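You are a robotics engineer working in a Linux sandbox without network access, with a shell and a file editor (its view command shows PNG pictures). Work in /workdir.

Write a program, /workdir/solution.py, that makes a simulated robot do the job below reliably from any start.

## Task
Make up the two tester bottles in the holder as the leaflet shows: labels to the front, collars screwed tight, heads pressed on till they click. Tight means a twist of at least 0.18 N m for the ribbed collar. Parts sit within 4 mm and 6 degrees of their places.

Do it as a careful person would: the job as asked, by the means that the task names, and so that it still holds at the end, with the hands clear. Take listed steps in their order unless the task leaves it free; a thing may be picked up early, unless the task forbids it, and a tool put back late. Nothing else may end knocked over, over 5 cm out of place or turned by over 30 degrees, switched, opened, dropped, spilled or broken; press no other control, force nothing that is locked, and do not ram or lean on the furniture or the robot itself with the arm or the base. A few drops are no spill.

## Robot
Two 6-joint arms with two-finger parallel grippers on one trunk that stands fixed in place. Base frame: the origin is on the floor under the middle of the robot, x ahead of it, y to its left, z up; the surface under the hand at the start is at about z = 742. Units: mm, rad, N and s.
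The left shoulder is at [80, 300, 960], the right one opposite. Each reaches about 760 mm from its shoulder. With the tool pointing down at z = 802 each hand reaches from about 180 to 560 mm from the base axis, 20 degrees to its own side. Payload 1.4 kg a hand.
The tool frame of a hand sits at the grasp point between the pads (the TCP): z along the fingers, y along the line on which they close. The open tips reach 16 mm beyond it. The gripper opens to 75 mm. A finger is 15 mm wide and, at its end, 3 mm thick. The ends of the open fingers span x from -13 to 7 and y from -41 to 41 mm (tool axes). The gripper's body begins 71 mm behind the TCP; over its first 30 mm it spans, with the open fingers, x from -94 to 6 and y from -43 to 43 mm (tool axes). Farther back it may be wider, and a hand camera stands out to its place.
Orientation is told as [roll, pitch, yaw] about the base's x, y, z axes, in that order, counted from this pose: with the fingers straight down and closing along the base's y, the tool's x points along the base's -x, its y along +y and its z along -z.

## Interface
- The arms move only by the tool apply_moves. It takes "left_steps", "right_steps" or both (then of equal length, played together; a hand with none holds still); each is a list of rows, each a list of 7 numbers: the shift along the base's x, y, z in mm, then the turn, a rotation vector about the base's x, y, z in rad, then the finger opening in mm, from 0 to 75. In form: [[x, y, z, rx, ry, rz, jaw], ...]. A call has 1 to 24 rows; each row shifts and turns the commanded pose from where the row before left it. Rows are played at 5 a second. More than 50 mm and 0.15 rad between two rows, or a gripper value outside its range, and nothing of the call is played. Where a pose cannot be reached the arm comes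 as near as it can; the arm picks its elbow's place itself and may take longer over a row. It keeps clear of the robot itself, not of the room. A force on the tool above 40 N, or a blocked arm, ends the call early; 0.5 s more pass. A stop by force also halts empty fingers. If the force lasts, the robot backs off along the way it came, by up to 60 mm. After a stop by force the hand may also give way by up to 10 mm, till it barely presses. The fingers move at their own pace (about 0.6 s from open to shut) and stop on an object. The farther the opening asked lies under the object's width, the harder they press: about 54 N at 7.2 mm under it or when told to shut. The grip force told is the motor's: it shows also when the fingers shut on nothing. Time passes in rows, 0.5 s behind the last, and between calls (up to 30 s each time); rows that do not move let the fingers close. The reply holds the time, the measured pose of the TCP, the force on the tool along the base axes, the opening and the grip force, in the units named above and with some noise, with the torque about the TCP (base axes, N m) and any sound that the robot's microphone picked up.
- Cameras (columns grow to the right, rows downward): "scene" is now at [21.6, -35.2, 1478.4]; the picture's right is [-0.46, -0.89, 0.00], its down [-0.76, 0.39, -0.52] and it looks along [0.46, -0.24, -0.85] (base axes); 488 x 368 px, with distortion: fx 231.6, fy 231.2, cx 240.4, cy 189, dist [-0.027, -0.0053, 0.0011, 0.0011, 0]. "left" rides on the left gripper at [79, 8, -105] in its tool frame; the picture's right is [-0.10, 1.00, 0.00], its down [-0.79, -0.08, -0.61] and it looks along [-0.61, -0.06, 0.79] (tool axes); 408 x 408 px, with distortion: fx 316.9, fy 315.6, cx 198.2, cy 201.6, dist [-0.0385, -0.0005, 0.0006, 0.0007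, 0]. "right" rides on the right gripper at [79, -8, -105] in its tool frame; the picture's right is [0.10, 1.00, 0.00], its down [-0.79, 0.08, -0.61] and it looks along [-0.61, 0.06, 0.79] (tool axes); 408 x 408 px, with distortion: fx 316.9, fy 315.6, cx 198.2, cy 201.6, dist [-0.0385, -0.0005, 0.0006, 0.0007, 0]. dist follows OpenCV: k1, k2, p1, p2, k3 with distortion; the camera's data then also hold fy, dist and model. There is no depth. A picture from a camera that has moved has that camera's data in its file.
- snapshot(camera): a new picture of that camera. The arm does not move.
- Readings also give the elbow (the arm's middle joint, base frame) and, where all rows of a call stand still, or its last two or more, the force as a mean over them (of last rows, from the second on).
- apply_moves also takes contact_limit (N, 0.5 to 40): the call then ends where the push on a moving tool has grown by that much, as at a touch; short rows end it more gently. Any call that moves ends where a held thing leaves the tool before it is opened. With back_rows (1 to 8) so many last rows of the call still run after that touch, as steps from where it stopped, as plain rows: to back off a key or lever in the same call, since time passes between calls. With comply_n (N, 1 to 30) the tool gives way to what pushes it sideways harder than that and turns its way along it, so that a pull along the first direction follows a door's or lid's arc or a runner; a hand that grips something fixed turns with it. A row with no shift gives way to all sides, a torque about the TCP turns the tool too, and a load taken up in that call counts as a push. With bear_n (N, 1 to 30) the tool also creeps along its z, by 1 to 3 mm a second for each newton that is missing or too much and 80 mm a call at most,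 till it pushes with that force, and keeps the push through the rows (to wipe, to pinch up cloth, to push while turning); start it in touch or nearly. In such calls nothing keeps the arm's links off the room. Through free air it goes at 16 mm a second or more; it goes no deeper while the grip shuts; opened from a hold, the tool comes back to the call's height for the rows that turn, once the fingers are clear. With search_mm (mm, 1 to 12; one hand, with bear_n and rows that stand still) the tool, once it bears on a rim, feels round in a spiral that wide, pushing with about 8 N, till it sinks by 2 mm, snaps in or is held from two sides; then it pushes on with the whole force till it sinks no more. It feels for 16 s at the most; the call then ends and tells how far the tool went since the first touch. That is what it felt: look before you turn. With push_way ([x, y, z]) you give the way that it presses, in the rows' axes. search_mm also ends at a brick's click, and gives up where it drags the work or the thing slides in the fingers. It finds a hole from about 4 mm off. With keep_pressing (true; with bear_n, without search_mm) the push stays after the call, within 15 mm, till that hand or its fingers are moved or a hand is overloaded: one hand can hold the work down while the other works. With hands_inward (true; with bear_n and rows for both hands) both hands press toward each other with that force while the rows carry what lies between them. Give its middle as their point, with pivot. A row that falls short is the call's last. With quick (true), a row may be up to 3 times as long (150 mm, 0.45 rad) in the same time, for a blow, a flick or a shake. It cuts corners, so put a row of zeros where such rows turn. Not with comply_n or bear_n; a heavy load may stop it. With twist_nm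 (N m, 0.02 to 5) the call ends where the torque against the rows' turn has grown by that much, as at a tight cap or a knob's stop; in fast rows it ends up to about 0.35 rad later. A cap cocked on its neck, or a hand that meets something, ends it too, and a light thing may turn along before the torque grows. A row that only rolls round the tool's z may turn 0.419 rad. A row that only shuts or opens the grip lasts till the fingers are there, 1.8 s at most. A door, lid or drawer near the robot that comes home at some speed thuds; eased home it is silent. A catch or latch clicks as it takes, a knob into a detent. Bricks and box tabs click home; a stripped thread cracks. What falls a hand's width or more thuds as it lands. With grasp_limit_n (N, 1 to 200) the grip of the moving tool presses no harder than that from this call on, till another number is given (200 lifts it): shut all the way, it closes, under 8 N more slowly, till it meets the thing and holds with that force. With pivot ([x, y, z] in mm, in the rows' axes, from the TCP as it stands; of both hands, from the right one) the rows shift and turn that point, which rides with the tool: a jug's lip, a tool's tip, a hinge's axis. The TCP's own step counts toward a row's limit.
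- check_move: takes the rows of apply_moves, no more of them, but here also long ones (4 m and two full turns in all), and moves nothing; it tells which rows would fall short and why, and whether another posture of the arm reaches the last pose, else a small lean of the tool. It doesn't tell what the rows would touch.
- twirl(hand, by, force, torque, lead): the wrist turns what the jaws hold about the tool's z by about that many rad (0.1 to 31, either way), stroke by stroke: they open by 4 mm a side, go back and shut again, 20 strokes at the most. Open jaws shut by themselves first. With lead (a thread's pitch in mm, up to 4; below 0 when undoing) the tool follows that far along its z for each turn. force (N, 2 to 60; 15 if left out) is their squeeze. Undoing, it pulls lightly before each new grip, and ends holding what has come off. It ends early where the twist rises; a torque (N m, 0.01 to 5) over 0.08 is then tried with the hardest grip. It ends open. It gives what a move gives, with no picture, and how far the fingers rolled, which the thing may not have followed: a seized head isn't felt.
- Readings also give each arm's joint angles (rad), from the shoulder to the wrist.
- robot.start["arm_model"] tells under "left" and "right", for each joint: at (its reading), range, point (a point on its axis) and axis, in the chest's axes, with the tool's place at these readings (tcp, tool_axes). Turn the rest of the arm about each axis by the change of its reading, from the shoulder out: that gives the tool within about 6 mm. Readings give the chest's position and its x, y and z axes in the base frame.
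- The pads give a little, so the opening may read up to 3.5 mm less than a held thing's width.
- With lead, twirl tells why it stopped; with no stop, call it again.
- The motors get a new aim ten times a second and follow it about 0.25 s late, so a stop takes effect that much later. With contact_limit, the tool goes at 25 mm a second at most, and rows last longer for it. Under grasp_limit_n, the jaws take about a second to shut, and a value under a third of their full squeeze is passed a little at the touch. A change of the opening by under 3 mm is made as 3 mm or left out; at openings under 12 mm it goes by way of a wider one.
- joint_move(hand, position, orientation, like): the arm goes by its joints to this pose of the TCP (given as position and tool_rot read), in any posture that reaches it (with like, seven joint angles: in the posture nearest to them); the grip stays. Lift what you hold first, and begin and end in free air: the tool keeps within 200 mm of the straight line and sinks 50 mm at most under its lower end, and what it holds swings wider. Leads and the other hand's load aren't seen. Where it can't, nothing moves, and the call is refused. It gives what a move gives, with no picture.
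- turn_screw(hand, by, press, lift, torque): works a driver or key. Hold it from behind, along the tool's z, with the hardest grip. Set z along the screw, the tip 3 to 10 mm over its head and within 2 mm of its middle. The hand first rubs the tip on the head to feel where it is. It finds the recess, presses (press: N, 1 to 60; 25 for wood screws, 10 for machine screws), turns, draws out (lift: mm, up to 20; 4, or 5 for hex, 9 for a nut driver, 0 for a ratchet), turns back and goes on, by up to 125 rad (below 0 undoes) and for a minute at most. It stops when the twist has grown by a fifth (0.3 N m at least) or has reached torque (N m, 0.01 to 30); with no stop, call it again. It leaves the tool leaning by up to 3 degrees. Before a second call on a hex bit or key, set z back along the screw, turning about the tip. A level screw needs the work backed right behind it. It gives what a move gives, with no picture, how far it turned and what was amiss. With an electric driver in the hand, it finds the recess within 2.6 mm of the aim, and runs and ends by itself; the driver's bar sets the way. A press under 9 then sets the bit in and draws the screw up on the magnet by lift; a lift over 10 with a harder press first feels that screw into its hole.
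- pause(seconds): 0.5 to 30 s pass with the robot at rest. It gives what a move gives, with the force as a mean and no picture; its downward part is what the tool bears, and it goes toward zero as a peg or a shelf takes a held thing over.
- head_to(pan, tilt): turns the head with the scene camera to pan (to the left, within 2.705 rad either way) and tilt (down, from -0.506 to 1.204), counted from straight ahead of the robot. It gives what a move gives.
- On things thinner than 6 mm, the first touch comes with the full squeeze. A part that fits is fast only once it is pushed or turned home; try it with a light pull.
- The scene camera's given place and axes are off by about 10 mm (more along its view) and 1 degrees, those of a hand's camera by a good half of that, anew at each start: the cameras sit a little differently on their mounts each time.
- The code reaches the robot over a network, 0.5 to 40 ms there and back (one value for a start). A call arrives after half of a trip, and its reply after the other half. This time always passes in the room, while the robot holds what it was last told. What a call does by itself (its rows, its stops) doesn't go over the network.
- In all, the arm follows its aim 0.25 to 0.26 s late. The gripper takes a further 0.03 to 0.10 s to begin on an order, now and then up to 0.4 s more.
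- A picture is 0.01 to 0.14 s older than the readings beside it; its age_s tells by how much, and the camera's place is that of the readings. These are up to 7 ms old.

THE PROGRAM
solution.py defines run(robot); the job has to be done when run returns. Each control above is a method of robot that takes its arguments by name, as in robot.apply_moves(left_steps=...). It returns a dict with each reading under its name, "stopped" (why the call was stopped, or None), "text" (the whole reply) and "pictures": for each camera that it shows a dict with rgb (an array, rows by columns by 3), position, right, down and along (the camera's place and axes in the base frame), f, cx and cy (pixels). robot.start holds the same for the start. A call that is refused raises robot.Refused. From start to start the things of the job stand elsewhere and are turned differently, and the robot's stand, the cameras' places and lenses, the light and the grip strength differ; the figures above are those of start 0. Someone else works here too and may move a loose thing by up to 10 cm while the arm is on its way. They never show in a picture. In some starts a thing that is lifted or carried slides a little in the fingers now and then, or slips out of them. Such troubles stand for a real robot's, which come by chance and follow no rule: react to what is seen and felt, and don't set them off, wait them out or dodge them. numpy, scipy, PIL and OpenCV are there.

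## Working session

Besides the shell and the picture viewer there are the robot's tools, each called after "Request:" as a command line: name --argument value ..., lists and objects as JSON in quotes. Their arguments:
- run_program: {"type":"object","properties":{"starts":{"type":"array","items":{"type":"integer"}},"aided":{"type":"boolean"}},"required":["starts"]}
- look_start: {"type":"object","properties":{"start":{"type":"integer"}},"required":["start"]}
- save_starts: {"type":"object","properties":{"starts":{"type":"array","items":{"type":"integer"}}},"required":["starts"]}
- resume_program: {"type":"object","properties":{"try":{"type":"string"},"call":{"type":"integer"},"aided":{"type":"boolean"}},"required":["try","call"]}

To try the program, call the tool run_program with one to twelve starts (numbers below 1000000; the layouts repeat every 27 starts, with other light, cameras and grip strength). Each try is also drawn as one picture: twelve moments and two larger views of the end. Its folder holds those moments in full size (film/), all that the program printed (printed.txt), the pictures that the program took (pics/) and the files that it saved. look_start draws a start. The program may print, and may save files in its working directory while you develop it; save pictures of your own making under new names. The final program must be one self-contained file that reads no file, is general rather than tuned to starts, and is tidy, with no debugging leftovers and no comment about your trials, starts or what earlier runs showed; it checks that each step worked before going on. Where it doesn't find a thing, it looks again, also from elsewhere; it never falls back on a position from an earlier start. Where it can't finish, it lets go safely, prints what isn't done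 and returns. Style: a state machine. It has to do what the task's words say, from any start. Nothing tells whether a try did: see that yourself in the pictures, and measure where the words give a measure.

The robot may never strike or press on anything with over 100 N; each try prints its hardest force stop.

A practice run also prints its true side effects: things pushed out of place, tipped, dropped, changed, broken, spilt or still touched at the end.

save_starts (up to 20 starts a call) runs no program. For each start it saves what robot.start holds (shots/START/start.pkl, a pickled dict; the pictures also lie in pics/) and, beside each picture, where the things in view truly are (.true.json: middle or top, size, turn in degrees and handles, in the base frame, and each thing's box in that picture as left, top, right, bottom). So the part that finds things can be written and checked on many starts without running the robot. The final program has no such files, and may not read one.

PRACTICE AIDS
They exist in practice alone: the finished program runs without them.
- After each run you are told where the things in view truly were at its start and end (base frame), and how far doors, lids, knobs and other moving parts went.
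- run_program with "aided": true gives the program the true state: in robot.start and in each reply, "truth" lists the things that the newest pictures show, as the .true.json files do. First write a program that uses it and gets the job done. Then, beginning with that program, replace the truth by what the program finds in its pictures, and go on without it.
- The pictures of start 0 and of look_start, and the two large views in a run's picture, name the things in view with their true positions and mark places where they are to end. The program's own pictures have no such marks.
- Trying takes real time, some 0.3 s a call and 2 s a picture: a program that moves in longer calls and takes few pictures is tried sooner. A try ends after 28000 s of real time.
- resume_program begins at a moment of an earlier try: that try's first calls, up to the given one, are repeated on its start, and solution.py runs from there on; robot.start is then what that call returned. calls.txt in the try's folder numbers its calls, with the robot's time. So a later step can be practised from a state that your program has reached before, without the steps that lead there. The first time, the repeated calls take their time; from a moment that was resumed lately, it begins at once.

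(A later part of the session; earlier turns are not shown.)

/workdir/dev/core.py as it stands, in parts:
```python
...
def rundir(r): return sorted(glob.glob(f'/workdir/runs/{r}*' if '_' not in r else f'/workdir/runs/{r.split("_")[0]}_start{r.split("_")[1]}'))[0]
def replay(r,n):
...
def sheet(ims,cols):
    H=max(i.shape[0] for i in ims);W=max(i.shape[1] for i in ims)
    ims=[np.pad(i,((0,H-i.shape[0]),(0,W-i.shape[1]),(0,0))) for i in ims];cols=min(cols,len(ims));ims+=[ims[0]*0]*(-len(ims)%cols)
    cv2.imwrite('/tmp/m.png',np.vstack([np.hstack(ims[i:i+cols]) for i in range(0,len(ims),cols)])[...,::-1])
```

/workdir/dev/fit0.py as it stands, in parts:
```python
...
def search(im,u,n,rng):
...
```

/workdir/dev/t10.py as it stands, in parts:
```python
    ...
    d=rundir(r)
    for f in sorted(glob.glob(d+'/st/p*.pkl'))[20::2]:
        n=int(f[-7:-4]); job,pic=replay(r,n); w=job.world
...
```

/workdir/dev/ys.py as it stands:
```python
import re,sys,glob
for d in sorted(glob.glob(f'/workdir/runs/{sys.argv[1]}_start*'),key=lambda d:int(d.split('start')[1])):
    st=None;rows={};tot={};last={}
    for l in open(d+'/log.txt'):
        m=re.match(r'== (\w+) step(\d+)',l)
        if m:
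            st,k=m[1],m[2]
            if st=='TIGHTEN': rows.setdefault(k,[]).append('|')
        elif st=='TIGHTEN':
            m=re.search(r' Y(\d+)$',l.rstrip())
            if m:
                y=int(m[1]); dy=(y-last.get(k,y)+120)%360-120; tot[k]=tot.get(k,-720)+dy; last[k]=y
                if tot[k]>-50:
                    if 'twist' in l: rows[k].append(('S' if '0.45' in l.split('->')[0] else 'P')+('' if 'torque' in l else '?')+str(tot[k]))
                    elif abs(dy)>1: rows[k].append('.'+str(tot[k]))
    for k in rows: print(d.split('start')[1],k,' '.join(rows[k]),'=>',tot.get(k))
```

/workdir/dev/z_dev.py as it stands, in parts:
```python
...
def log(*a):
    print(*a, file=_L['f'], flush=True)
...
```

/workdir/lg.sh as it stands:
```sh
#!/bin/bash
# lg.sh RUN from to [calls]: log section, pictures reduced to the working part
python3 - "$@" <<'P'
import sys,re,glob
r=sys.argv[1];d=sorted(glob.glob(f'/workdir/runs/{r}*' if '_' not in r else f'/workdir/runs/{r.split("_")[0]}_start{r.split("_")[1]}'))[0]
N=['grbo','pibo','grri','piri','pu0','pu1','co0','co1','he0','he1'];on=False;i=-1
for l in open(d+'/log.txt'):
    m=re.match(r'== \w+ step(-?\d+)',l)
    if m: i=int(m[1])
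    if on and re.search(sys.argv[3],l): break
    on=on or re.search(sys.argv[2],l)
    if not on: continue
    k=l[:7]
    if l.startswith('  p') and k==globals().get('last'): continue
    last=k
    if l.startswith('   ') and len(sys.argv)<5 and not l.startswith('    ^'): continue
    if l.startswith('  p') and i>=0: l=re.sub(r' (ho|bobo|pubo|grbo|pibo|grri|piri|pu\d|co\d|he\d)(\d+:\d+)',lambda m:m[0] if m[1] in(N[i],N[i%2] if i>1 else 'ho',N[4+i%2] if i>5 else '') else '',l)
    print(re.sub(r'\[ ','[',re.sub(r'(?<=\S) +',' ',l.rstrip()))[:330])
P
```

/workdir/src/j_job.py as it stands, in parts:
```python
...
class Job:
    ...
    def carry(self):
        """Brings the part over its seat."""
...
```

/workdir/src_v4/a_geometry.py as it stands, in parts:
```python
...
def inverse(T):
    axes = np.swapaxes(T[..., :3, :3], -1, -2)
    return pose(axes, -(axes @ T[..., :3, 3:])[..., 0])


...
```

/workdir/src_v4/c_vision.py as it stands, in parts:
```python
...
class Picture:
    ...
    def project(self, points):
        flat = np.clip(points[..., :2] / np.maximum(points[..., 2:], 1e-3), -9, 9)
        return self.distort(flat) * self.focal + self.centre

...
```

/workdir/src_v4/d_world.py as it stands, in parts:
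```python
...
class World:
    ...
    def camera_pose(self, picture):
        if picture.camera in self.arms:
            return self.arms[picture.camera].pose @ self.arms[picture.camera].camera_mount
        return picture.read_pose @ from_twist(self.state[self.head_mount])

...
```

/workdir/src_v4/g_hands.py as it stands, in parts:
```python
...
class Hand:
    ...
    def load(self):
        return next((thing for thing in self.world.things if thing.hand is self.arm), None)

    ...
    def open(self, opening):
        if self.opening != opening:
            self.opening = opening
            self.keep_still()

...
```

Request:
run_program --starts '[27,29,53,49,52,47,40,41,30,48,51,38]' --aided true

```text
start 27: the program ran to its end; ended at 753 s after 522 calls; force stops 0; side effects: none; picture: runs/032_start27/film.png
truly, at the start (base frame, mm): green bottle middle [530.0, -23.0, 823.0], turned 27.0 degrees; green neck ring middle [397.0, 76.0, 745.0], turned -99.0 degrees; pump middle [417.0, -440.0, 847.0], turned -104.0 degrees; pink bottle middle [531.0, 63.0, 823.0], turned -104.0 degrees; pink neck ring middle [371.0, -28.0, 745.0], turned 112.0 degrees; pump middle [400.0, -508.0, 847.0], turned -104.0 degrees; ribbed collar middle [342.0, -377.0, 753.0], turned -104.0 degrees; pump head middle [305.0, -473.0, 754.0], turned -104.0 degrees; ribbed collar middle [329.0, -428.0, 753.0], turned -104.0 degrees; pump head middle [293.0, -522.0, 754.0], turned -104.0 degrees; bottle holder middle [393.0, -207.0, 761.0], turned -104.0 degrees; pump board middle [362.0, -462.0, 819.0], turned -104.0 degrees; bottle board middle [480.0, 23.0, 739.0], turned -104.0 degrees
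truly, at the end (base frame, mm): green bottle middle [410.0, -160.0, 827.0], turned -105.0 degrees; green neck ring middle [409.0, -161.0, 881.0], turned -91.0 degrees; pump middle [410.0, -161.0, 851.0], turned -50.0 degrees; pink bottle middle [386.0, -257.0, 827.0], turned -104.0 degrees; pink neck ring middle [386.0, -255.0, 881.0], turned 111.0 degrees; pump middle [387.0, -257.0, 851.0], turned -58.0 degrees; ribbed collar middle [410.0, -160.0, 902.0], turned -25.0 degrees; pump head middle [398.0, -157.0, 946.0], turned -106.0 degrees; ribbed collar middle [386.0, -257.0, 902.0], turned -45.0 degrees; pump head middle [374.0, -253.0, 945.0], turned -107.0 degrees; pump board middle [362.0, -462.0, 819.0], turned -104.0 degrees; teal t-shirt middle [526.0, -718.0, 762.0], its own corners (two of the hem, then the upper outer ends) [[583.0, -750.0, 736.0], [576.0, -658.0, 736.0], [553.0, -625.0, 736.0], [550.0, -808.0, 736.0]], the middle of its top edge [435.0, -673.0, 736.0], 20% lying open; bottle holder middle [393.0, -207.0, 761.0], turned -104.0 degrees
Both testers are made up.

start 29: the program ran to its end; ended at 901 s after 642 calls; force stops 0; side effects: none; picture: runs/032_start29/film.png
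truly, at the start (base frame, mm): green bottle middle [524.0, 74.0, 835.0], turned -97.0 degrees; green neck ring middle [427.0, 152.0, 761.0], turned -75.0 degrees; pump middle [465.0, -324.0, 860.0], turned -100.0 degrees; pink bottle middle [558.0, 203.0, 835.0], turned -174.0 degrees; pink neck ring middle [410.0, 77.0, 761.0], turned -163.0 degrees; pump middle [453.0, -393.0, 860.0], turned -100.0 degrees; ribbed collar middle [386.0, -266.0, 765.0], turned -100.0 degrees; pump head middle [375.0, -382.0, 764.0], turned 78.0 degrees; ribbed collar middle [377.0, -318.0, 765.0], turned -100.0 degrees; pump head middle [346.0, -414.0, 766.0], turned -100.0 degrees; bottle board middle [490.0, 129.0, 751.0], turned -97.0 degrees; pump board middle [412.0, -350.0, 831.0], turned -100.0 degrees
truly, at the end (base frame, mm): green bottle middle [440.0, -46.0, 839.0], turned -101.0 degrees; green neck ring middle [441.0, -46.0, 893.0], turned -95.0 degrees; pump middle [441.0, -45.0, 864.0], turned -68.0 degrees; pink bottle middle [423.0, -144.0, 839.0], turned -101.0 degrees; pink neck ring middle [422.0, -143.0, 893.0], turned 179.0 degrees; pump middle [423.0, -144.0, 864.0], turned -66.0 degrees; ribbed collar middle [440.0, -46.0, 914.0], turned -121.0 degrees; pump head middle [411.0, -141.0, 958.0], turned -102.0 degrees; ribbed collar middle [423.0, -144.0, 914.0], turned -84.0 degrees; pump head middle [428.0, -43.0, 958.0], turned -103.0 degrees; pump board middle [412.0, -351.0, 831.0], turned -100.0 degrees
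Both testers are made up.

start 53: the program ran to its end; ended at 830 s after 608 calls; force stops 0; side effects: none; picture: runs/032_start53/film.png
truly, at the start (base frame, mm): green bottle middle [552.0, 47.0, 821.0], turned -104.0 degrees; green neck ring middle [444.0, 165.0, 743.0], turned 83.0 degrees; pink bottle middle [581.0, 157.0, 821.0], turned -33.0 degrees; pink neck ring middle [458.0, 94.0, 747.0], turned -171.0 degrees; pump middle [442.0, -425.0, 846.0], turned -104.0 degrees; ribbed collar middle [369.0, -274.0, 751.0], turned 1.0 degrees; pump head middle [346.0, -390.0, 752.0], turned -104.0 degrees; ribbed collar middle [371.0, -345.0, 751.0], turned -104.0 degrees; pump head middle [333.0, -460.0, 752.0], turned 61.0 degrees; pump board middle [404.0, -380.0, 817.0], turned -104.0 degrees; bottle holder middle [437.0, -125.0, 759.0], turned -104.0 degrees; bottle board middle [525.0, 105.0, 737.0], turned -104.0 degrees
truly, at the end (base frame, mm): green bottle middle [453.0, -77.0, 825.0], turned -104.0 degrees; green neck ring middle [452.0, -78.0, 879.0], turned 66.0 degrees; pump middle [454.0, -78.0, 850.0], turned -68.0 degrees; pink bottle middle [429.0, -175.0, 825.0], turned -104.0 degrees; pink neck ring middle [428.0, -176.0, 879.0], turned 162.0 degrees; pump middle [428.0, -175.0, 850.0], turned -72.0 degrees; ribbed collar middle [453.0, -77.0, 900.0], turned 16.0 degrees; pump head middle [441.0, -74.0, 944.0], turned -106.0 degrees; ribbed collar middle [429.0, -175.0, 900.0], turned -27.0 degrees; pump head middle [416.0, -172.0, 944.0], turned -107.0 degrees; pump board middle [404.0, -380.0, 817.0], turned -104.0 degrees; teal t-shirt middle [566.0, -636.0, 761.0], its own corners (two of the hem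, then the upper outer ends) [[623.0, -669.0, 735.0], [616.0, -577.0, 735.0], [594.0, -544.0, 734.0], [589.0, -726.0, 734.0]], the middle of its top edge [475.0, -591.0, 735.0], 20% lying open
Both testers are made up.

start 49: the program ran to its end; ended at 852 s after 596 calls; force stops 0; side effects: none; picture: runs/032_start49/film.png
truly, at the start (base frame, mm): green bottle middle [564.0, 50.0, 835.0], turned 164.0 degrees; green neck ring middle [482.0, 172.0, 759.0], turned 70.0 degrees; pump middle [500.0, -355.0, 860.0], turned -103.0 degrees; pink bottle middle [587.0, 137.0, 835.0], turned 137.0 degrees; pink neck ring middle [480.0, 114.0, 761.0], turned 163.0 degrees; pump middle [485.0, -423.0, 860.0], turned -103.0 degrees; ribbed collar middle [426.0, -260.0, 764.0], turned -138.0 degrees; pump head middle [389.0, -390.0, 766.0], turned -103.0 degrees; ribbed collar middle [412.0, -344.0, 765.0], turned -103.0 degrees; pump head middle [378.0, -439.0, 766.0], turned -103.0 degrees; pump board middle [446.0, -378.0, 831.0], turned -103.0 degrees; bottle holder middle [473.0, -123.0, 773.0], turned -103.0 degrees; bottle board middle [556.0, 109.0, 751.0], turned -103.0 degrees
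truly, at the end (base frame, mm): green bottle middle [488.0, -75.0, 839.0], turned -103.0 degrees; green neck ring middle [489.0, -75.0, 893.0], turned 77.0 degrees; pump middle [489.0, -75.0, 864.0], turned -59.0 degrees; pink bottle middle [466.0, -173.0, 839.0], turned -103.0 degrees; pink neck ring middle [466.0, -174.0, 893.0], turned 124.0 degrees; pump middle [467.0, -173.0, 864.0], turned -73.0 degrees; ribbed collar middle [488.0, -75.0, 914.0], turned 175.0 degrees; pump head middle [476.0, -72.0, 958.0], turned -105.0 degrees; ribbed collar middle [466.0, -173.0, 914.0], turned -35.0 degrees; pump head middle [454.0, -169.0, 958.0], turned -105.0 degrees; pump board middle [446.0, -378.0, 831.0], turned -103.0 degrees
Both testers are made up.

start 52: the program ran to its end; ended at 894 s after 650 calls; force stops 0; side effects: none; picture: runs/032_start52/film.png
truly, at the start (base frame, mm): green bottle middle [534.0, 226.0, 828.0], turned 3.0 degrees; green neck ring middle [501.0, 359.0, 754.0], turned 104.0 degrees; pump middle [594.0, -184.0, 852.0], turned -89.0 degrees; pink bottle middle [560.0, 326.0, 828.0], turned -97.0 degrees; pink neck ring middle [454.0, 241.0, 754.0], turned 26.0 degrees; pump middle [595.0, -254.0, 852.0], turned -89.0 degrees; ribbed collar middle [505.0, -142.0, 758.0], turned -89.0 degrees; pump head middle [494.0, -244.0, 759.0], turned -89.0 degrees; ribbed collar middle [506.0, -194.0, 758.0], turned -89.0 degrees; pump head middle [494.0, -294.0, 759.0], turned -89.0 degrees; bottle board middle [514.0, 281.0, 744.0], turned -97.0 degrees; bottle holder middle [513.0, 35.0, 766.0], turned -89.0 degrees
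truly, at the end (base frame, mm): green bottle middle [517.0, 85.0, 832.0], turned -89.0 degrees; green neck ring middle [516.0, 85.0, 886.0], turned 74.0 degrees; pump middle [517.0, 85.0, 856.0], turned -61.0 degrees; pink bottle middle [518.0, -15.0, 832.0], turned -90.0 degrees; pink neck ring middle [517.0, -15.0, 886.0], turned -17.0 degrees; pump middle [519.0, -15.0, 856.0], turned -31.0 degrees; ribbed collar middle [518.0, -15.0, 907.0], turned -109.0 degrees; pump head middle [504.0, 85.0, 951.0], turned -91.0 degrees; ribbed collar middle [517.0, 85.0, 907.0], turned -125.0 degrees; pump head middle [506.0, -14.0, 951.0], turned -91.0 degrees
green bottle for the holder: it is not where it was
pink bottle for the holder: it is not where it was
Both testers are made up.

start 47: the program ran to its end; ended at 850 s after 635 calls; force stops 0; side effects: none; picture: runs/032_start47/film.png
truly, at the start (base frame, mm): green bottle middle [544.0, 141.0, 819.0], turned -131.0 degrees; green neck ring middle [455.0, 270.0, 745.0], turned -120.0 degrees; pump middle [477.0, -270.0, 844.0], turned -100.0 degrees; pink bottle middle [575.0, 247.0, 819.0], turned -159.0 degrees; pink neck ring middle [429.0, 165.0, 745.0], turned -174.0 degrees; pump middle [465.0, -339.0, 844.0], turned -100.0 degrees; ribbed collar middle [398.0, -212.0, 749.0], turned -100.0 degrees; pump head middle [367.0, -310.0, 750.0], turned -100.0 degrees; ribbed collar middle [389.0, -263.0, 749.0], turned -100.0 degrees; pump head middle [358.0, -360.0, 750.0], turned -100.0 degrees; pump board middle [424.0, -296.0, 815.0], turned -100.0 degrees; bottle holder middle [440.0, -40.0, 757.0], turned -100.0 degrees; bottle board middle [513.0, 209.0, 735.0], turned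 -97.0 degrees
truly, at the end (base frame, mm): green bottle middle [453.0, 8.0, 823.0], turned -101.0 degrees; green neck ring middle [452.0, 7.0, 877.0], turned -173.0 degrees; pump middle [454.0, 7.0, 848.0], turned -47.0 degrees; pink bottle middle [435.0, -91.0, 823.0], turned -100.0 degrees; pink neck ring middle [434.0, -91.0, 877.0], turned 158.0 degrees; pump middle [435.0, -90.0, 848.0], turned -64.0 degrees; ribbed collar middle [435.0, -91.0, 898.0], turned -129.0 degrees; pump head middle [422.0, -88.0, 942.0], turned -102.0 degrees; ribbed collar middle [453.0, 8.0, 898.0], turned -133.0 degrees; pump head middle [441.0, 10.0, 942.0], turned -103.0 degrees; pump board middle [424.0, -296.0, 815.0], turned -100.0 degrees; teal t-shirt middle [603.0, -541.0, 759.0], its own corners (two of the hem, then the upper outer ends) [[662.0, -570.0, 733.0], [649.0, -479.0, 733.0], [624.0, -447.0, 732.0], [631.0, -630.0, 732.0]], the middle of its top edge [509.0, -503.0, 733.0], 20% lying open
collar for the pink bottle: it is not where it was
Both testers are made up.

start 40: the program ran to its end; ended at 755 s after 534 calls; force stops 0; side effects: none; picture: runs/032_start40/film.png
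truly, at the start (base frame, mm): green bottle middle [458.0, 222.0, 819.0], turned -84.0 degrees; green neck ring middle [366.0, 328.0, 745.0], turned -39.0 degrees; pump middle [549.0, -179.0, 844.0], turned -80.0 degrees; pink bottle middle [463.0, 307.0, 819.0], turned -81.0 degrees; pink neck ring middle [388.0, 254.0, 745.0], turned -21.0 degrees; pump middle [562.0, -248.0, 844.0], turned -80.0 degrees; ribbed collar middle [455.0, -152.0, 749.0], turned -80.0 degrees; pump head middle [460.0, -255.0, 750.0], turned -80.0 degrees; ribbed collar middle [464.0, -204.0, 749.0], turned -80.0 degrees; pump head middle [469.0, -304.0, 750.0], turned -80.0 degrees; bottle holder middle [433.0, 24.0, 757.0], turned -80.0 degrees; bottle board middle [413.0, 268.0, 735.0], turned -84.0 degrees; pump board middle [508.0, -222.0, 815.0], turned -80.0 degrees
truly, at the end (base frame, mm): green bottle middle [429.0, 73.0, 823.0], turned -81.0 degrees; green neck ring middle [428.0, 73.0, 877.0], turned -82.0 degrees; pump middle [430.0, 73.0, 848.0], turned -39.0 degrees; pink bottle middle [447.0, -25.0, 823.0], turned -80.0 degrees; pink neck ring middle [446.0, -24.0, 877.0], turned -57.0 degrees; pump middle [446.0, -24.0, 848.0], turned -57.0 degrees; ribbed collar middle [429.0, 73.0, 898.0], turned -83.0 degrees; pump head middle [417.0, 71.0, 942.0], turned -83.0 degrees; ribbed collar middle [447.0, -25.0, 898.0], turned -80.0 degrees; pump head middle [433.0, -27.0, 942.0], turned -81.0 degrees; bottle board middle [413.0, 268.0, 735.0], turned -84.0 degrees; orange towel middle [585.0, 513.0, 758.0], its own corners [[652.0, 405.0, 733.0], [540.0, 514.0, 735.0], [619.0, 560.0, 768.0], [633.0, 443.0, 774.0]], 17% lying open
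Both testers are made up.

start 41: the program ran to its end; ended at 725 s after 509 calls; force stops 0; side effects: none; picture: runs/032_start41/film.png
truly, at the start (base frame, mm): green bottle middle [478.0, 265.0, 836.0], turned -73.0 degrees; green neck ring middle [363.0, 370.0, 762.0], turned -101.0 degrees; pump middle [544.0, -149.0, 861.0], turned -81.0 degrees; pink bottle middle [471.0, 356.0, 836.0], turned -169.0 degrees; pink neck ring middle [421.0, 252.0, 762.0], turned 137.0 degrees; pump middle [554.0, -218.0, 861.0], turned -81.0 degrees; ribbed collar middle [450.0, -120.0, 766.0], turned -81.0 degrees; pump head middle [474.0, -211.0, 767.0], turned -85.0 degrees; ribbed collar middle [458.0, -171.0, 766.0], turned -81.0 degrees; pump head middle [460.0, -272.0, 767.0], turned -81.0 degrees; bottle board middle [426.0, 302.0, 752.0], turned -73.0 degrees; pump board middle [501.0, -191.0, 832.0], turned -81.0 degrees; bottle holder middle [434.0, 57.0, 774.0], turned -81.0 degrees; orange towel middle [600.0, 542.0, 775.0], its own corners [[664.0, 432.0, 750.0], [555.0, 544.0, 752.0], [635.0, 588.0, 785.0], [646.0, 470.0, 791.0]], 17% lying open; teal t-shirt middle [750.0, -365.0, 776.0], its own corners (two of the hem, then the upper outer ends) [[815.0, -373.0, 750.0], [774.0, -291.0, 750.0], [740.0, -269.0, 749.0], [806.0, -440.0, 749.0]], the middle of its top edge [648.0, -359.0, 750.0], 20% lying open
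truly, at the end (base frame, mm): green bottle middle [431.0, 107.0, 840.0], turned -82.0 degrees; green neck ring middle [431.0, 108.0, 894.0], turned -141.0 degrees; pump middle [432.0, 108.0, 865.0], turned -51.0 degrees; pink bottle middle [446.0, 8.0, 840.0], turned -81.0 degrees; pink neck ring middle [446.0, 7.0, 894.0], turned 107.0 degrees; pump middle [446.0, 8.0, 865.0], turned -50.0 degrees; ribbed collar middle [431.0, 108.0, 915.0], turned -80.0 degrees; pump head middle [419.0, 107.0, 959.0], turned -84.0 degrees; ribbed collar middle [446.0, 8.0, 915.0], turned -78.0 degrees; pump head middle [433.0, 6.0, 959.0], turned -84.0 degrees; bottle board middle [426.0, 302.0, 752.0], turned -73.0 degrees
Both testers are made up.

start 30: the program ran to its end; ended at 771 s after 549 calls; force stops 0; side effects: none; picture: runs/032_start30/film.png
truly, at the start (base frame, mm): green bottle middle [513.0, 99.0, 830.0], turned -90.0 degrees; green neck ring middle [457.0, 159.0, 756.0], turned 156.0 degrees; pump middle [523.0, -308.0, 855.0], turned -90.0 degrees; pink bottle middle [513.0, 199.0, 830.0], turned -90.0 degrees; pink neck ring middle [415.0, 93.0, 756.0], turned -1.0 degrees; pump middle [522.0, -378.0, 855.0], turned -90.0 degrees; ribbed collar middle [435.0, -264.0, 760.0], turned -90.0 degrees; pump head middle [422.0, -366.0, 761.0], turned -90.0 degrees; ribbed collar middle [435.0, -316.0, 760.0], turned -90.0 degrees; pump head middle [421.0, -416.0, 761.0], turned -90.0 degrees; pump board middle [475.0, -343.0, 826.0], turned -90.0 degrees; bottle holder middle [443.0, -83.0, 768.0], turned -89.0 degrees; bottle board middle [473.0, 149.0, 746.0], turned -90.0 degrees
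truly, at the end (base frame, mm): green bottle middle [446.0, -33.0, 834.0], turned -89.0 degrees; green neck ring middle [447.0, -34.0, 888.0], turned 127.0 degrees; pump middle [447.0, -32.0, 859.0], turned -56.0 degrees; pink bottle middle [448.0, -134.0, 834.0], turned -89.0 degrees; pink neck ring middle [448.0, -133.0, 888.0], turned -14.0 degrees; pump middle [448.0, -133.0, 859.0], turned -54.0 degrees; ribbed collar middle [446.0, -33.0, 909.0], turned -36.0 degrees; pump head middle [434.0, -32.0, 953.0], turned -92.0 degrees; ribbed collar middle [449.0, -134.0, 909.0], turned -23.0 degrees; pump head middle [435.0, -133.0, 953.0], turned -91.0 degrees; pump board middle [475.0, -343.0, 826.0], turned -90.0 degrees
Both testers are made up.

start 48: the program ran to its end; ended at 810 s after 576 calls; force stops 0; side effects: none; picture: runs/032_start48/film.png
truly, at the start (base frame, mm): green bottle middle [493.0, 298.0, 820.0], turned -87.0 degrees; green neck ring middle [423.0, 402.0, 746.0], turned -33.0 degrees; pump middle [522.0, -116.0, 845.0], turned -87.0 degrees; pink bottle middle [493.0, 437.0, 820.0], turned -120.0 degrees; pink neck ring middle [419.0, 274.0, 746.0], turned 61.0 degrees; pump middle [526.0, -186.0, 845.0], turned -87.0 degrees; ribbed collar middle [432.0, -78.0, 750.0], turned -87.0 degrees; pump head middle [424.0, -180.0, 751.0], turned -87.0 degrees; ribbed collar middle [435.0, -130.0, 750.0], turned -87.0 degrees; pump head middle [427.0, -230.0, 751.0], turned -87.0 degrees; bottle holder middle [433.0, 99.0, 758.0], turned -87.0 degrees; bottle board middle [451.0, 346.0, 736.0], turned -87.0 degrees; pump board middle [476.0, -154.0, 816.0], turned -87.0 degrees
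truly, at the end (base frame, mm): green bottle middle [435.0, 149.0, 824.0], turned -87.0 degrees; green neck ring middle [435.0, 149.0, 878.0], turned -33.0 degrees; pump middle [436.0, 149.0, 849.0], turned -41.0 degrees; pink bottle middle [440.0, 49.0, 824.0], turned -87.0 degrees; pink neck ring middle [440.0, 48.0, 878.0], turned 12.0 degrees; pump middle [440.0, 49.0, 849.0], turned -60.0 degrees; ribbed collar middle [436.0, 149.0, 899.0], turned -76.0 degrees; pump head middle [423.0, 149.0, 943.0], turned -89.0 degrees; ribbed collar middle [440.0, 49.0, 899.0], turned -75.0 degrees; pump head middle [426.0, 49.0, 943.0], turned -90.0 degrees; bottle board middle [451.0, 346.0, 736.0], turned -87.0 degrees
pink bottle for the holder: it is not where it was
Both testers are made up.

start 51: the program ran to its end; ended at 803 s after 564 calls; force stops 0; side effects: none; picture: runs/032_start51/film.png
truly, at the start (base frame, mm): green bottle middle [496.0, 183.0, 818.0], turned -110.0 degrees; green neck ring middle [453.0, 244.0, 744.0], turned 50.0 degrees; pump middle [582.0, -216.0, 843.0], turned -83.0 degrees; pink bottle middle [545.0, 286.0, 818.0], turned -157.0 degrees; pink neck ring middle [411.0, 186.0, 744.0], turned 27.0 degrees; pump middle [591.0, -285.0, 843.0], turned -83.0 degrees; ribbed collar middle [489.0, -184.0, 748.0], turned -83.0 degrees; pump head middle [490.0, -287.0, 749.0], turned -83.0 degrees; ribbed collar middle [496.0, -236.0, 748.0], turned -83.0 degrees; pump head middle [496.0, -337.0, 749.0], turned -83.0 degrees; bottle board middle [475.0, 243.0, 734.0], turned -110.0 degrees
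truly, at the end (base frame, mm): green bottle middle [475.0, 43.0, 822.0], turned -83.0 degrees; green neck ring middle [475.0, 44.0, 876.0], turned 5.0 degrees; pump middle [476.0, 43.0, 847.0], turned -47.0 degrees; pink bottle middle [488.0, -57.0, 822.0], turned -83.0 degrees; pink neck ring middle [487.0, -57.0, 876.0], turned 34.0 degrees; pump middle [488.0, -57.0, 847.0], turned -51.0 degrees; ribbed collar middle [488.0, -57.0, 897.0], turned -94.0 degrees; pump head middle [463.0, 42.0, 941.0], turned -85.0 degrees; ribbed collar middle [475.0, 43.0, 897.0], turned -124.0 degrees; pump head middle [475.0, -58.0, 941.0], turned -86.0 degrees
Both testers are made up.

start 38: the program ran to its end; ended at 767 s after 543 calls; force stops 0; side effects: none; picture: runs/032_start38/film.png
truly, at the start (base frame, mm): green bottle middle [486.0, 157.0, 825.0], turned 48.0 degrees; pump middle [555.0, -241.0, 850.0], turned -84.0 degrees; pink bottle middle [473.0, 233.0, 825.0], turned -21.0 degrees; pink neck ring middle [392.0, 145.0, 751.0], turned -30.0 degrees; pump middle [563.0, -310.0, 850.0], turned -84.0 degrees; ribbed collar middle [464.0, -207.0, 755.0], turned -84.0 degrees; pump head middle [461.0, -310.0, 756.0], turned -84.0 degrees; ribbed collar middle [469.0, -259.0, 755.0], turned -84.0 degrees; pump head middle [505.0, -354.0, 756.0], turned 61.0 degrees; bottle board middle [450.0, 231.0, 741.0], turned -84.0 degrees; pump board middle [511.0, -280.0, 821.0], turned -84.0 degrees; orange towel middle [644.0, 447.0, 764.0], its own corners [[703.0, 334.0, 739.0], [599.0, 451.0, 741.0], [681.0, 491.0, 774.0], [687.0, 373.0, 780.0]], 17% lying open
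truly, at the end (base frame, mm): green bottle middle [455.0, 21.0, 829.0], turned -84.0 degrees; green neck ring middle [454.0, 20.0, 883.0], turned -49.0 degrees; pump middle [455.0, 21.0, 854.0], turned -55.0 degrees; pink bottle middle [466.0, -79.0, 829.0], turned -85.0 degrees; pink neck ring middle [466.0, -80.0, 883.0], turned -80.0 degrees; pump middle [466.0, -79.0, 854.0], turned -52.0 degrees; ribbed collar middle [455.0, 21.0, 904.0], turned -37.0 degrees; pump head middle [442.0, 20.0, 948.0], turned -86.0 degrees; ribbed collar middle [466.0, -79.0, 904.0], turned -24.0 degrees; pump head middle [453.0, -80.0, 948.0], turned -87.0 degrees
Both testers are made up.
```

```bash
cd /workdir && cp -r src src_v4 && python3 dev/ys.py 032; for s in 52 48 47; do grep -n -E '^!!|^==' runs/032_start$s/log.txt | awk '/!!/{print prev " | " $0} {if(!/!!/)prev=$0}' | cut -c1-160; done; ./lg.sh 032_52 'SURVEY' 'CARRY step1' | cut -c1-150 | grep -v '^== CHOOSE' | head -60
```

```text
27 6 | S14 P15 P20 P20 P21 => 20
27 7 | S14 P15 P16 => 15
29 6 | S13 P18 P19 P21 => 21
29 7 | S13 P18 P18 P20 => 19
30 6 | S13 P14 P14 P16 P16 P16 => 16
30 7 | S16 P17 P19 => 19
38 6 | S19 P20 P19 => 19
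38 7 | S13 P17 P19 => 18
40 6 | S14 P15 .0 P14 P15 P17 => 17
40 7 | S13 P16 P18 => 18
41 6 | S12 P15 P15 => 15
41 7 | S15 .-8 P12 P15 P16 => 16
47 6 | S12 P17 .-18 P12 P13 .-7 P11 P17 P21 P22 => 21
47 7 | S13 P14 P16 => 16
48 6 | S14 P14 .-9 P10 P11 P12 => 12
48 7 | S15 P15 P16 => 16
49 6 | S?-21 S33 .24 P23 .-2 P11 P11 P12 .2 P18 P18 P19 P19 => 19
49 7 | S12 P13 P16 => 15
51 6 | S15 P15 P15 => 16
51 7 | S14 P14 P14 P15 P19 P19 P37 P37 P37 => 37
52 6 | S16 P16 P18 => 18
52 7 | S13 .-24 P9 P11 P17 P18 P32 P39 P39 .29 P29 => 29
53 6 | S15 P15 P18 => 18
53 7 | S12 P15 P17 => 16
54:== PICK step0 green bottle call37 cpu22 | 58:!! Trouble it is not where it was
115:== PICK step1 pink bottle call81 cpu29 | 121:!! Trouble it is not where it was
104:== PICK step1 pink bottle call71 cpu28 | 109:!! Trouble it is not where it was
603:== PICK step7 collar call446 cpu71 | 609:!! Trouble it is not where it was
== SURVEY step0 green bottle call0 cpu0
  p1 l le212:84
  p2 l le198:92
  p3 r ri222:95
  p4 r ri209:95
  p5 s
  find ho True [512.8 33.9 741.4] h1 t0
  find pubo True [545.4 -218. 740.8] h1 t0
  find grbo True [537.9 231.5 741.1] h-86 t0 ([534.0, 226.0, 828.0], 3.0, 0)
  find pibo True [565. 333.2 741.5] h-5 t0 ([560.0, 326.0, 828.0], -97.0, 0)
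  find bobo True [509.7 279.3 741.2] h-6 t0
  find grbo True [532. 226.7 749. ] h-88 t0 ([534.0, 226.0, 828.0], 3.0, 0)
  find pibo True [558.2 327.5 749.3] h-7 t0 ([560.0, 326.0, 828.0], -97.0, 0)
== INSPECT step0 green bottle call12 cpu9
  p6 l ho641:80 grbo97:96 T[2.4 0.5 0.5] T[2.3 -1. 0.5]
  p7 l ho176:80 grbo219:37 T[1.7 0.4 1.9] T[1.6 -0.6 2. ]
  find grri True [502.4 357. 749.8] h-3 t0 ([501.0, 359.0, 754.0], 104.0, 0)
  find piri True [456.1 238.9 749.7] h-32 t0 ([454.0, 241.0, 754.0], 26.0, 0)
  p8 l ho186:71 grbo153:96 T[1.9 -0.9 2.2] T[2.4 -1.6 2.2]
  p9 l ho923:75 T[1.8 -1.1 1.8] T[1.9 -1.9 1.9]
  p10 l ho698:84 T[1.7 -1.3 2.1] T[1.6 -2.1 2. ]
  p11 r ho584:70 grbo29:61 T[1.8 -0.7 1.4] T[1.7 -1.6 1.3]
  p12 r ho179:77 T[1.6 -1.2 1.8] T[0.9 -1.9 1.8]
  find co0 True [507.2 -196.7 749.9] h79 t0 ([506.0, -194.0, 758.0], -89.0, 0)
  find co1 True [506.8 -144.4 749.9] h-161 t0 ([505.0, -142.0, 758.0], -89.0, 0)
  find he0 True [508.3 -246.9 749.8] h0 t0 ([494.0, -244.0, 759.0], -89.0, 0)
  find he1 True [508.8 -296.7 749.8] h1 t0 ([494.0, -294.0, 759.0], -89.0, 0)
  p13 r ho300:70 grbo6:99 T[2.1 -0.8 1.6] T[1.7 -1.7 1.5]
  p14 r ho63:71 T[2.1 -0.9 1.7] T[1.7 -1.7 1.6]
  p15 r ho716:77 grbo29:94 T[2.4 -0.6 1.7] T[1.8 -1.4 1.5]
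  p16 r ho892:74 grbo30:100 T[2.4 -0.5 1.4] T[1.8 -1.4 1.3]
  p17 s ho254:79 grbo56:82 T[3.7 -0.2 0.7]
== PICK step0 green bottle call37 cpu22
  p18 l ho387:73 grbo295:53 T[3.5 -0.3 0.5] T[2.7 -1.5 0.4]
!! Trouble it is not where it was
== RECOVER step0 green bottle call40 cpu22
  p19 s ho254:79
== LOCATE step0 green bottle call44 cpu23
  p20 l ho287:75
  find grbo True [538.2 224.6 748.3] h93 t0 ([534.0, 226.0, 828.0], 3.0, 0)
== PICK step0 green bottle call47 cpu25
  p21 l grbo250:83 T[4.2 -3.7 0.5] T[3.5 -1.7 0.3]
  p22 l grbo305:87 T[4.6 -3.7 0.8] T[3.7 -1.7 0.7]
  p23 l grbo328:91 T[4.8 -3.9 0.9] T[3.9 -1.8 0.7]
  p24 s ho254:78 grbo19:75 inhand[-1.7 0.3 4. ] a[-44.2 0. ] T[4. -2.9 0.8] T[4.2 -1.7 0.6]
== CARRY step0 green bottle call58 cpu26
  p25 r ho601:72 grbo223:97 seat[1.2 3.1 52.2] ax[-1. -0.5] yaw-1.4 btilt0.0 inhand[-2.3 -0.2 5. ] a[-44.1 -1.1] T[7.2 -1.5 1.3] T[6.7 -0.9 0.1]
  p26 l ho33:82 grbo318:81 seat[0.2 1.3 52.4] ax[-0.2 0.5] yaw-1.1 btilt0.0 inhand[-3. 0.4 5.1] a[-43.6 -0.2] T[7.1 -0.9 1.4] T[6.4 -1.1 0. ]
  p27 r ho599:73 grbo223:96 seat[0.1 2.7 52.1] ax[-0.2 -0.1] yaw-1.2 btilt0.0 inhand[-3. 0.4 5.1] a[-44. -0.4] T[8. 0.1 0.6] T[7.2 -0.5 -0.5]
== INSERT step0 green bottle call63 cpu27
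  p28 l ho38:75 grbo314:83 seat[-2. -1. 43.1] ax[0.4 0.6] yaw-0.1 btilt0.0 inhand[-3. 0.5 5. ] a[-43.6 -0.1] T[7.8 -0.5 -0.4]/1 T[7.3 -0.5 -0.4]
  p29 r ho582:70 grbo256:89 seat[-2.2 0.4 42.9] ax[0.5 -0. ] yaw-0.2 btilt0.0 inhand[-3.1 0.5 5.2] a[-44. -0.2] T[8.2 0.3 -0.9]/1 T[7.7 -0.2 -0.8]
  p30 l ho39:75 grbo314:83 seat[-0.6 -1.4 43.1] ax[0.2 0.7] yaw-0.1 btilt0.0 inhand[-3. 0.4 5.1] a[-43.6 -0.1] T[8.3 -0.5 -0.7]/1 T[7.8 -0.1 -0.8]
  p31 r ho584:70 grbo256:89 seat[-0.9 0.2 43. ] ax[0.3 -0. ] yaw-0.1 btilt0.0 inhand[-3.1 0.5 5.2] a[-44.1 -0.2] T[8.6 0.3 -1.3]/1 T[8.1 0.1 -1.2]
  p32 l ho54:83 grbo314:83 seat[-0.5 -1.5 35.6] ax[-0.1 0.7] yaw-0.1 btilt0.0 inhand[-3. 0.5 5.1] a[-43.6 -0.1] T[8.5 -1.3 -0.6] T[8.2 0.1 -1.2]
  p33 r ho581:72 grbo248:87 seat[-0.7 0.5 35.6] ax[0. -0.1] yaw-0.2 btilt0.0 inhand[-3.1 0.5 5.2] a[-44.1 -0.2] T[8.7 0.6 -1. ] T[8.5 0.2 -1.6]
== RELEASE step0 green bottle call76 cpu29
== CHECK step0 green bottle call78 cpu29
  p34 r ho563:72 grbo279:88 seat[-6. -0.8 -1. ] ax[2.6 0.7] yaw0.3 btilt0.0 T[7.4 -0.6 -2.9] T[8.8 0.2 -1.8]
  p35 l ho85:88 grbo257:83 seat[-2.3 -0. -0.4] ax[0.4 0.1] yaw-0.2 btilt0.0 T[8.4 -0.4 -2.9] T[9.3 0.4 -2.4]
```

```bash
cd /workdir && python3 - <<'E'
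import re,glob
for d in sorted(glob.glob('/workdir/runs/032_start*')):
    L=[l.rstrip() for l in open(d+'/log.txt') if re.search(r' Y\d+$',l.rstrip())]
    Y=[int(l.split(' Y')[-1]) for l in L]
    def kind(i):
        l=L[i]
        if 'twist_nm' in l: return 'twist'
        if "_n': 45" in l: return 'firm'
        if "_n': 5" in l: return 'relax' if 'twist_nm' in L[i-1] else 'touch'
        return ('ease' if ' n3 ' in l else 'open') if 'd[0. 0. 0.]' in l else 'back'
    def sh(i): return kind(i)+' '+re.sub(r' +',' ',re.search(r'-> (.*? g\S+)',L[i])[1])
    for i in range(1,len(L)):
        dy=(Y[i]-Y[i-1]+120)%360-120
        if dy<-2 and int(L[i].split()[0][1:])-int(L[i-1].split()[0][1:])<3: print(d[-2:],L[i].split()[0],dy,sh(i-1),' => ',sh(i))
E
./lg.sh 032_52 'PICK step1' 'LOCATE' | cut -c1-150; ./lg.sh 032_48 'PICK step1' 'CARRY' | cut -c1-150; grep 'find pibo' runs/032_start{48,52}/log.txt
```

```text
40 c338 -15 back [428.1 71.9 906.1] F[ 1.6 -0.3 0. ] M[0.0, -0.02, -0.02] g48.1/0.0  =>  touch [428.7 72.6 905.5] F[ 0. -0.9 0.4] M[0.02, -0.01, 0.0] g31.6/7.2
41 c414 -23 relax [442.9 10.8 925.5] F[-1.5 -2.1 0. ] M[-0.03, -0.04, 0.03] g31.6/9.5  =>  ease [442.4 10.9 924.4] F[ 2.3 0.8 -0.2] M[0.02, -0.01, -0.05] g38.6/0.1
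47 c400 -35 relax [449.5 4.7 910. ] F[ 1.1 -2.6 0.7] M[0.06, 0.04, 0.03] g30.5/7.7  =>  ease [449.6 3.9 911.2] F[-1.6 2.5 -0.1] M[-0.01, -0.01, -0.02] g36.5/0.1
47 c414 -20 relax [448.5 4.1 909.9] F[ 0.9 -0.8 0.3] M[-0.03, -0.02, 0.03] g30.2/8.1  =>  ease [448.7 4.3 909.9] F[-0.5 -0.2 0.2] M[0.01, 0.03, -0.01] g37.2/0.0
48 c382 -23 back [436.4 143.5 908.4] F[-4.4 4. -2. ] M[-0.05, 0.0, -0.04] g48.3/0.1  =>  touch [435.6 143.9 908.2] F[-2.7 1.6 -0.4] M[0.0, 0.0, 0.04] g31.5/6.5
49 c363 -9 relax [485.2 -73.4 928.9] F[ 3.6 -1.8 0.9] M[-0.05, 0.05, 0.0] g30.6/7.7  =>  ease [485.2 -72.9 928.9] F[-2.8 0.8 -0.5] M[0.01, 0.02, 0.02] g36.4/0.1
49 c370 -25 relax [483.3 -78.1 926.7] F[-1.3 3.6 -0.5] M[-0.05, -0.02, 0.05] g31.6/8.2  =>  ease [483.7 -77.4 926.6] F[-0.2 0.3 0.2] M[-0.04, 0.0, 0.0] g37.7/0.1
49 c391 -10 relax [484. -77.4 927.4] F[ 1.4 -1.8 0.3] M[0.01, -0.02, 0.11] g30.3/7.0  =>  ease [483.6 -77.9 927.6] F[-0.6 0.4 -0.5] M[-0.01, -0.02, -0.01] g36.4/0.1
52 c508 -36 relax [514.1 -11.6 913.9] F[ 2.3 2.5 -0.1] M[0.02, 0.02, 0.03] g30.4/8.4  =>  ease [513.1 -12.5 912.8] F[ 1.9 1.7 -0.1] M[-0.05, -0.01, 0.0] g37.4/0.1
52 c560 -9 back [518.9 -17.4 916.9] F[-5.6 -1.7 -1.5] M[0.01, 0.0, -0.01] g48.0/0.2  =>  touch [517.4 -17.2 915.9] F[ 0.8 -0.2 0.4] M[0.0, -0.01, 0.0] g32.0/6.6
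== PICK step1 pink bottle call81 cpu29
  p37 l ho21:88 pibo274:49 T[10.4 -4.3 -2.7] T[9.5 0.5 -3. ]
  find pibo False [570.5 321.9 745.3] h-7 t0 ([560.0, 326.0, 828.0], -97.0, 0)
!! Trouble it is not where it was
== RECOVER step1 pink bottle call84 cpu32
== CHOOSE step1 pink bottle call87 cpu32
  p38 s ho226:70
== PICK step1 pink bottle call71 cpu28
  p34 l ho98:88 pibo335:49 T[8.1 1.2 -0.3] T[6.3 3. -0.4]
  find pibo True [499.5 439.5 739.7] h-31 t0 ([493.0, 437.0, 820.0], -120.0, 0)
!! Trouble it is not where it was
== RECOVER step1 pink bottle call74 cpu31
== CHOOSE step1 pink bottle call77 cpu31
  p35 s ho252:75
== LOCATE step1 pink bottle call78 cpu31
  p36 l
  find pibo True [499.8 439.6 739.5] h-30 t0 ([493.0, 437.0, 820.0], -120.0, 0)
== PICK step1 pink bottle call81 cpu33
  p37 l ho7:93 pibo343:90 T[5.8 3.2 -0.4] T[6.1 2.9 -0.6]
  p38 l pibo397:88 T[6.2 2.7 -0.4] T[6.2 2.9 -0.6]
  p39 l pibo442:89 T[6.3 2.6 -0.4] T[6.2 2.9 -0.6]
== CHOOSE step1 pink bottle call92 cpu34
  p40 s ho252:73 pibo46:85 inhand[-3.2 0.1 2.7] a[-28.3 -0.7] T[8.4 3.6 0.5] T[6.2 2.9 -0.7]
runs/032_start48/log.txt:  find pibo True [506.6 442.1 732. ] h151 t0 ([493.0, 437.0, 820.0], -120.0, 0)
runs/032_start48/log.txt:  find pibo True [498.4 435.7 739.9] h-64 t0 ([493.0, 437.0, 820.0], -120.0, 0)
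runs/032_start48/log.txt:  find pibo True [499.5 439.5 739.7] h-31 t0 ([493.0, 437.0, 820.0], -120.0, 0)
runs/032_start48/log.txt:  find pibo True [499.8 439.6 739.5] h-30 t0 ([493.0, 437.0, 820.0], -120.0, 0)
runs/032_start52/log.txt:  find pibo True [565.  333.2 741.5] h-5 t0 ([560.0, 326.0, 828.0], -97.0, 0)
runs/032_start52/log.txt:  find pibo True [558.2 327.5 749.3] h-7 t0 ([560.0, 326.0, 828.0], -97.0, 0)
runs/032_start52/log.txt:  find pibo False [570.5 321.9 745.3] h-7 t0 ([560.0, 326.0, 828.0], -97.0, 0)
runs/032_start52/log.txt:  find pibo True [570.4 326.2 744.7] h-7 t0 ([560.0, 326.0, 828.0], -97.0, 0)
```

```bash
cd /workdir/dev && python3 - <<'E'
from core import *
import re
ims=[]
for r in ('032_27','032_29','032_40','032_47'):
    txt=open(rundir(r)+'/log.txt').read()
    for sec in re.findall(r'== TIGHTEN.*?\n(?===)',txt,re.S):
        n=int(re.findall(r'\n  p(\d+)',sec)[1])
        job,pic=replay(r,n); w=job.world
        c=pic.project(carry(inverse(w.camera_pose(pic)),carry(job.step.part.pose,10*Z))).astype(int)
        ims.append(cv2.resize(pic.rgb[c[1]-55:c[1]+55,c[0]-55:c[0]+55][::-1,::-1].copy(),None,fx=3.5,fy=3.5,interpolation=cv2.INTER_CUBIC))
sheet(ims,4)
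# does the collar's angle change after tightening?
for d in sorted(glob.glob('/workdir/runs/032_*')+glob.glob('/workdir/runs/029_*')):
    txt=open(d+'/log.txt').read(); last=[int(re.findall(r' Y(\d+)\n',s)[-1]) for s in re.findall(r'== TIGHTEN.*?\n(?===)',txt,re.S)]
    got={}
    for f in sorted(glob.glob(d+'/st/p*.pkl'))[::-1][:12]:
        T=pickle.load(open(f,'rb'))[2]
        for b in T:
            if b['name'] in('green bottle','pink bottle'):
                for c in T:
                    if c['name']=='ribbed collar' and np.linalg.norm(np.subtract(c['centre'],b['centre'])[:2])<8: got.setdefault(b['name'],(b['yaw']-c['yaw'])%360)
    print(d[-11:],[None if n not in got else int(got[n]-l) for n,l in zip(('green bottle','pink bottle'),last)],end='; ')
E
```

```text
/029_start0 [0, -8]; /029_start1 [0, 0]; 029_start11 [0, 0]; 029_start19 [-1, 0]; /029_start2 [0, -1]; 029_start20 [-1, 0]; 029_start22 [0, 0]; 029_start25 [0, 0]; 029_start26 [0, 0]; /029_start4 [0, 0]; /029_start6 [0, 0]; /029_start9 [1, -1]; 032_start27 [0, 1]; 032_start29 [-1, 0]; 032_start30 [0, -1]; 032_start38 [0, 1]; 032_start40 [-1, -1]; 032_start41 [-1, 0]; 032_start47 [0, 1]; 032_start48 [0, 0]; 032_start49 [-1, 0]; 032_start51 [-1, 0]; 032_start52 [0, 0]; 032_start53 [0, 1]; 
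```

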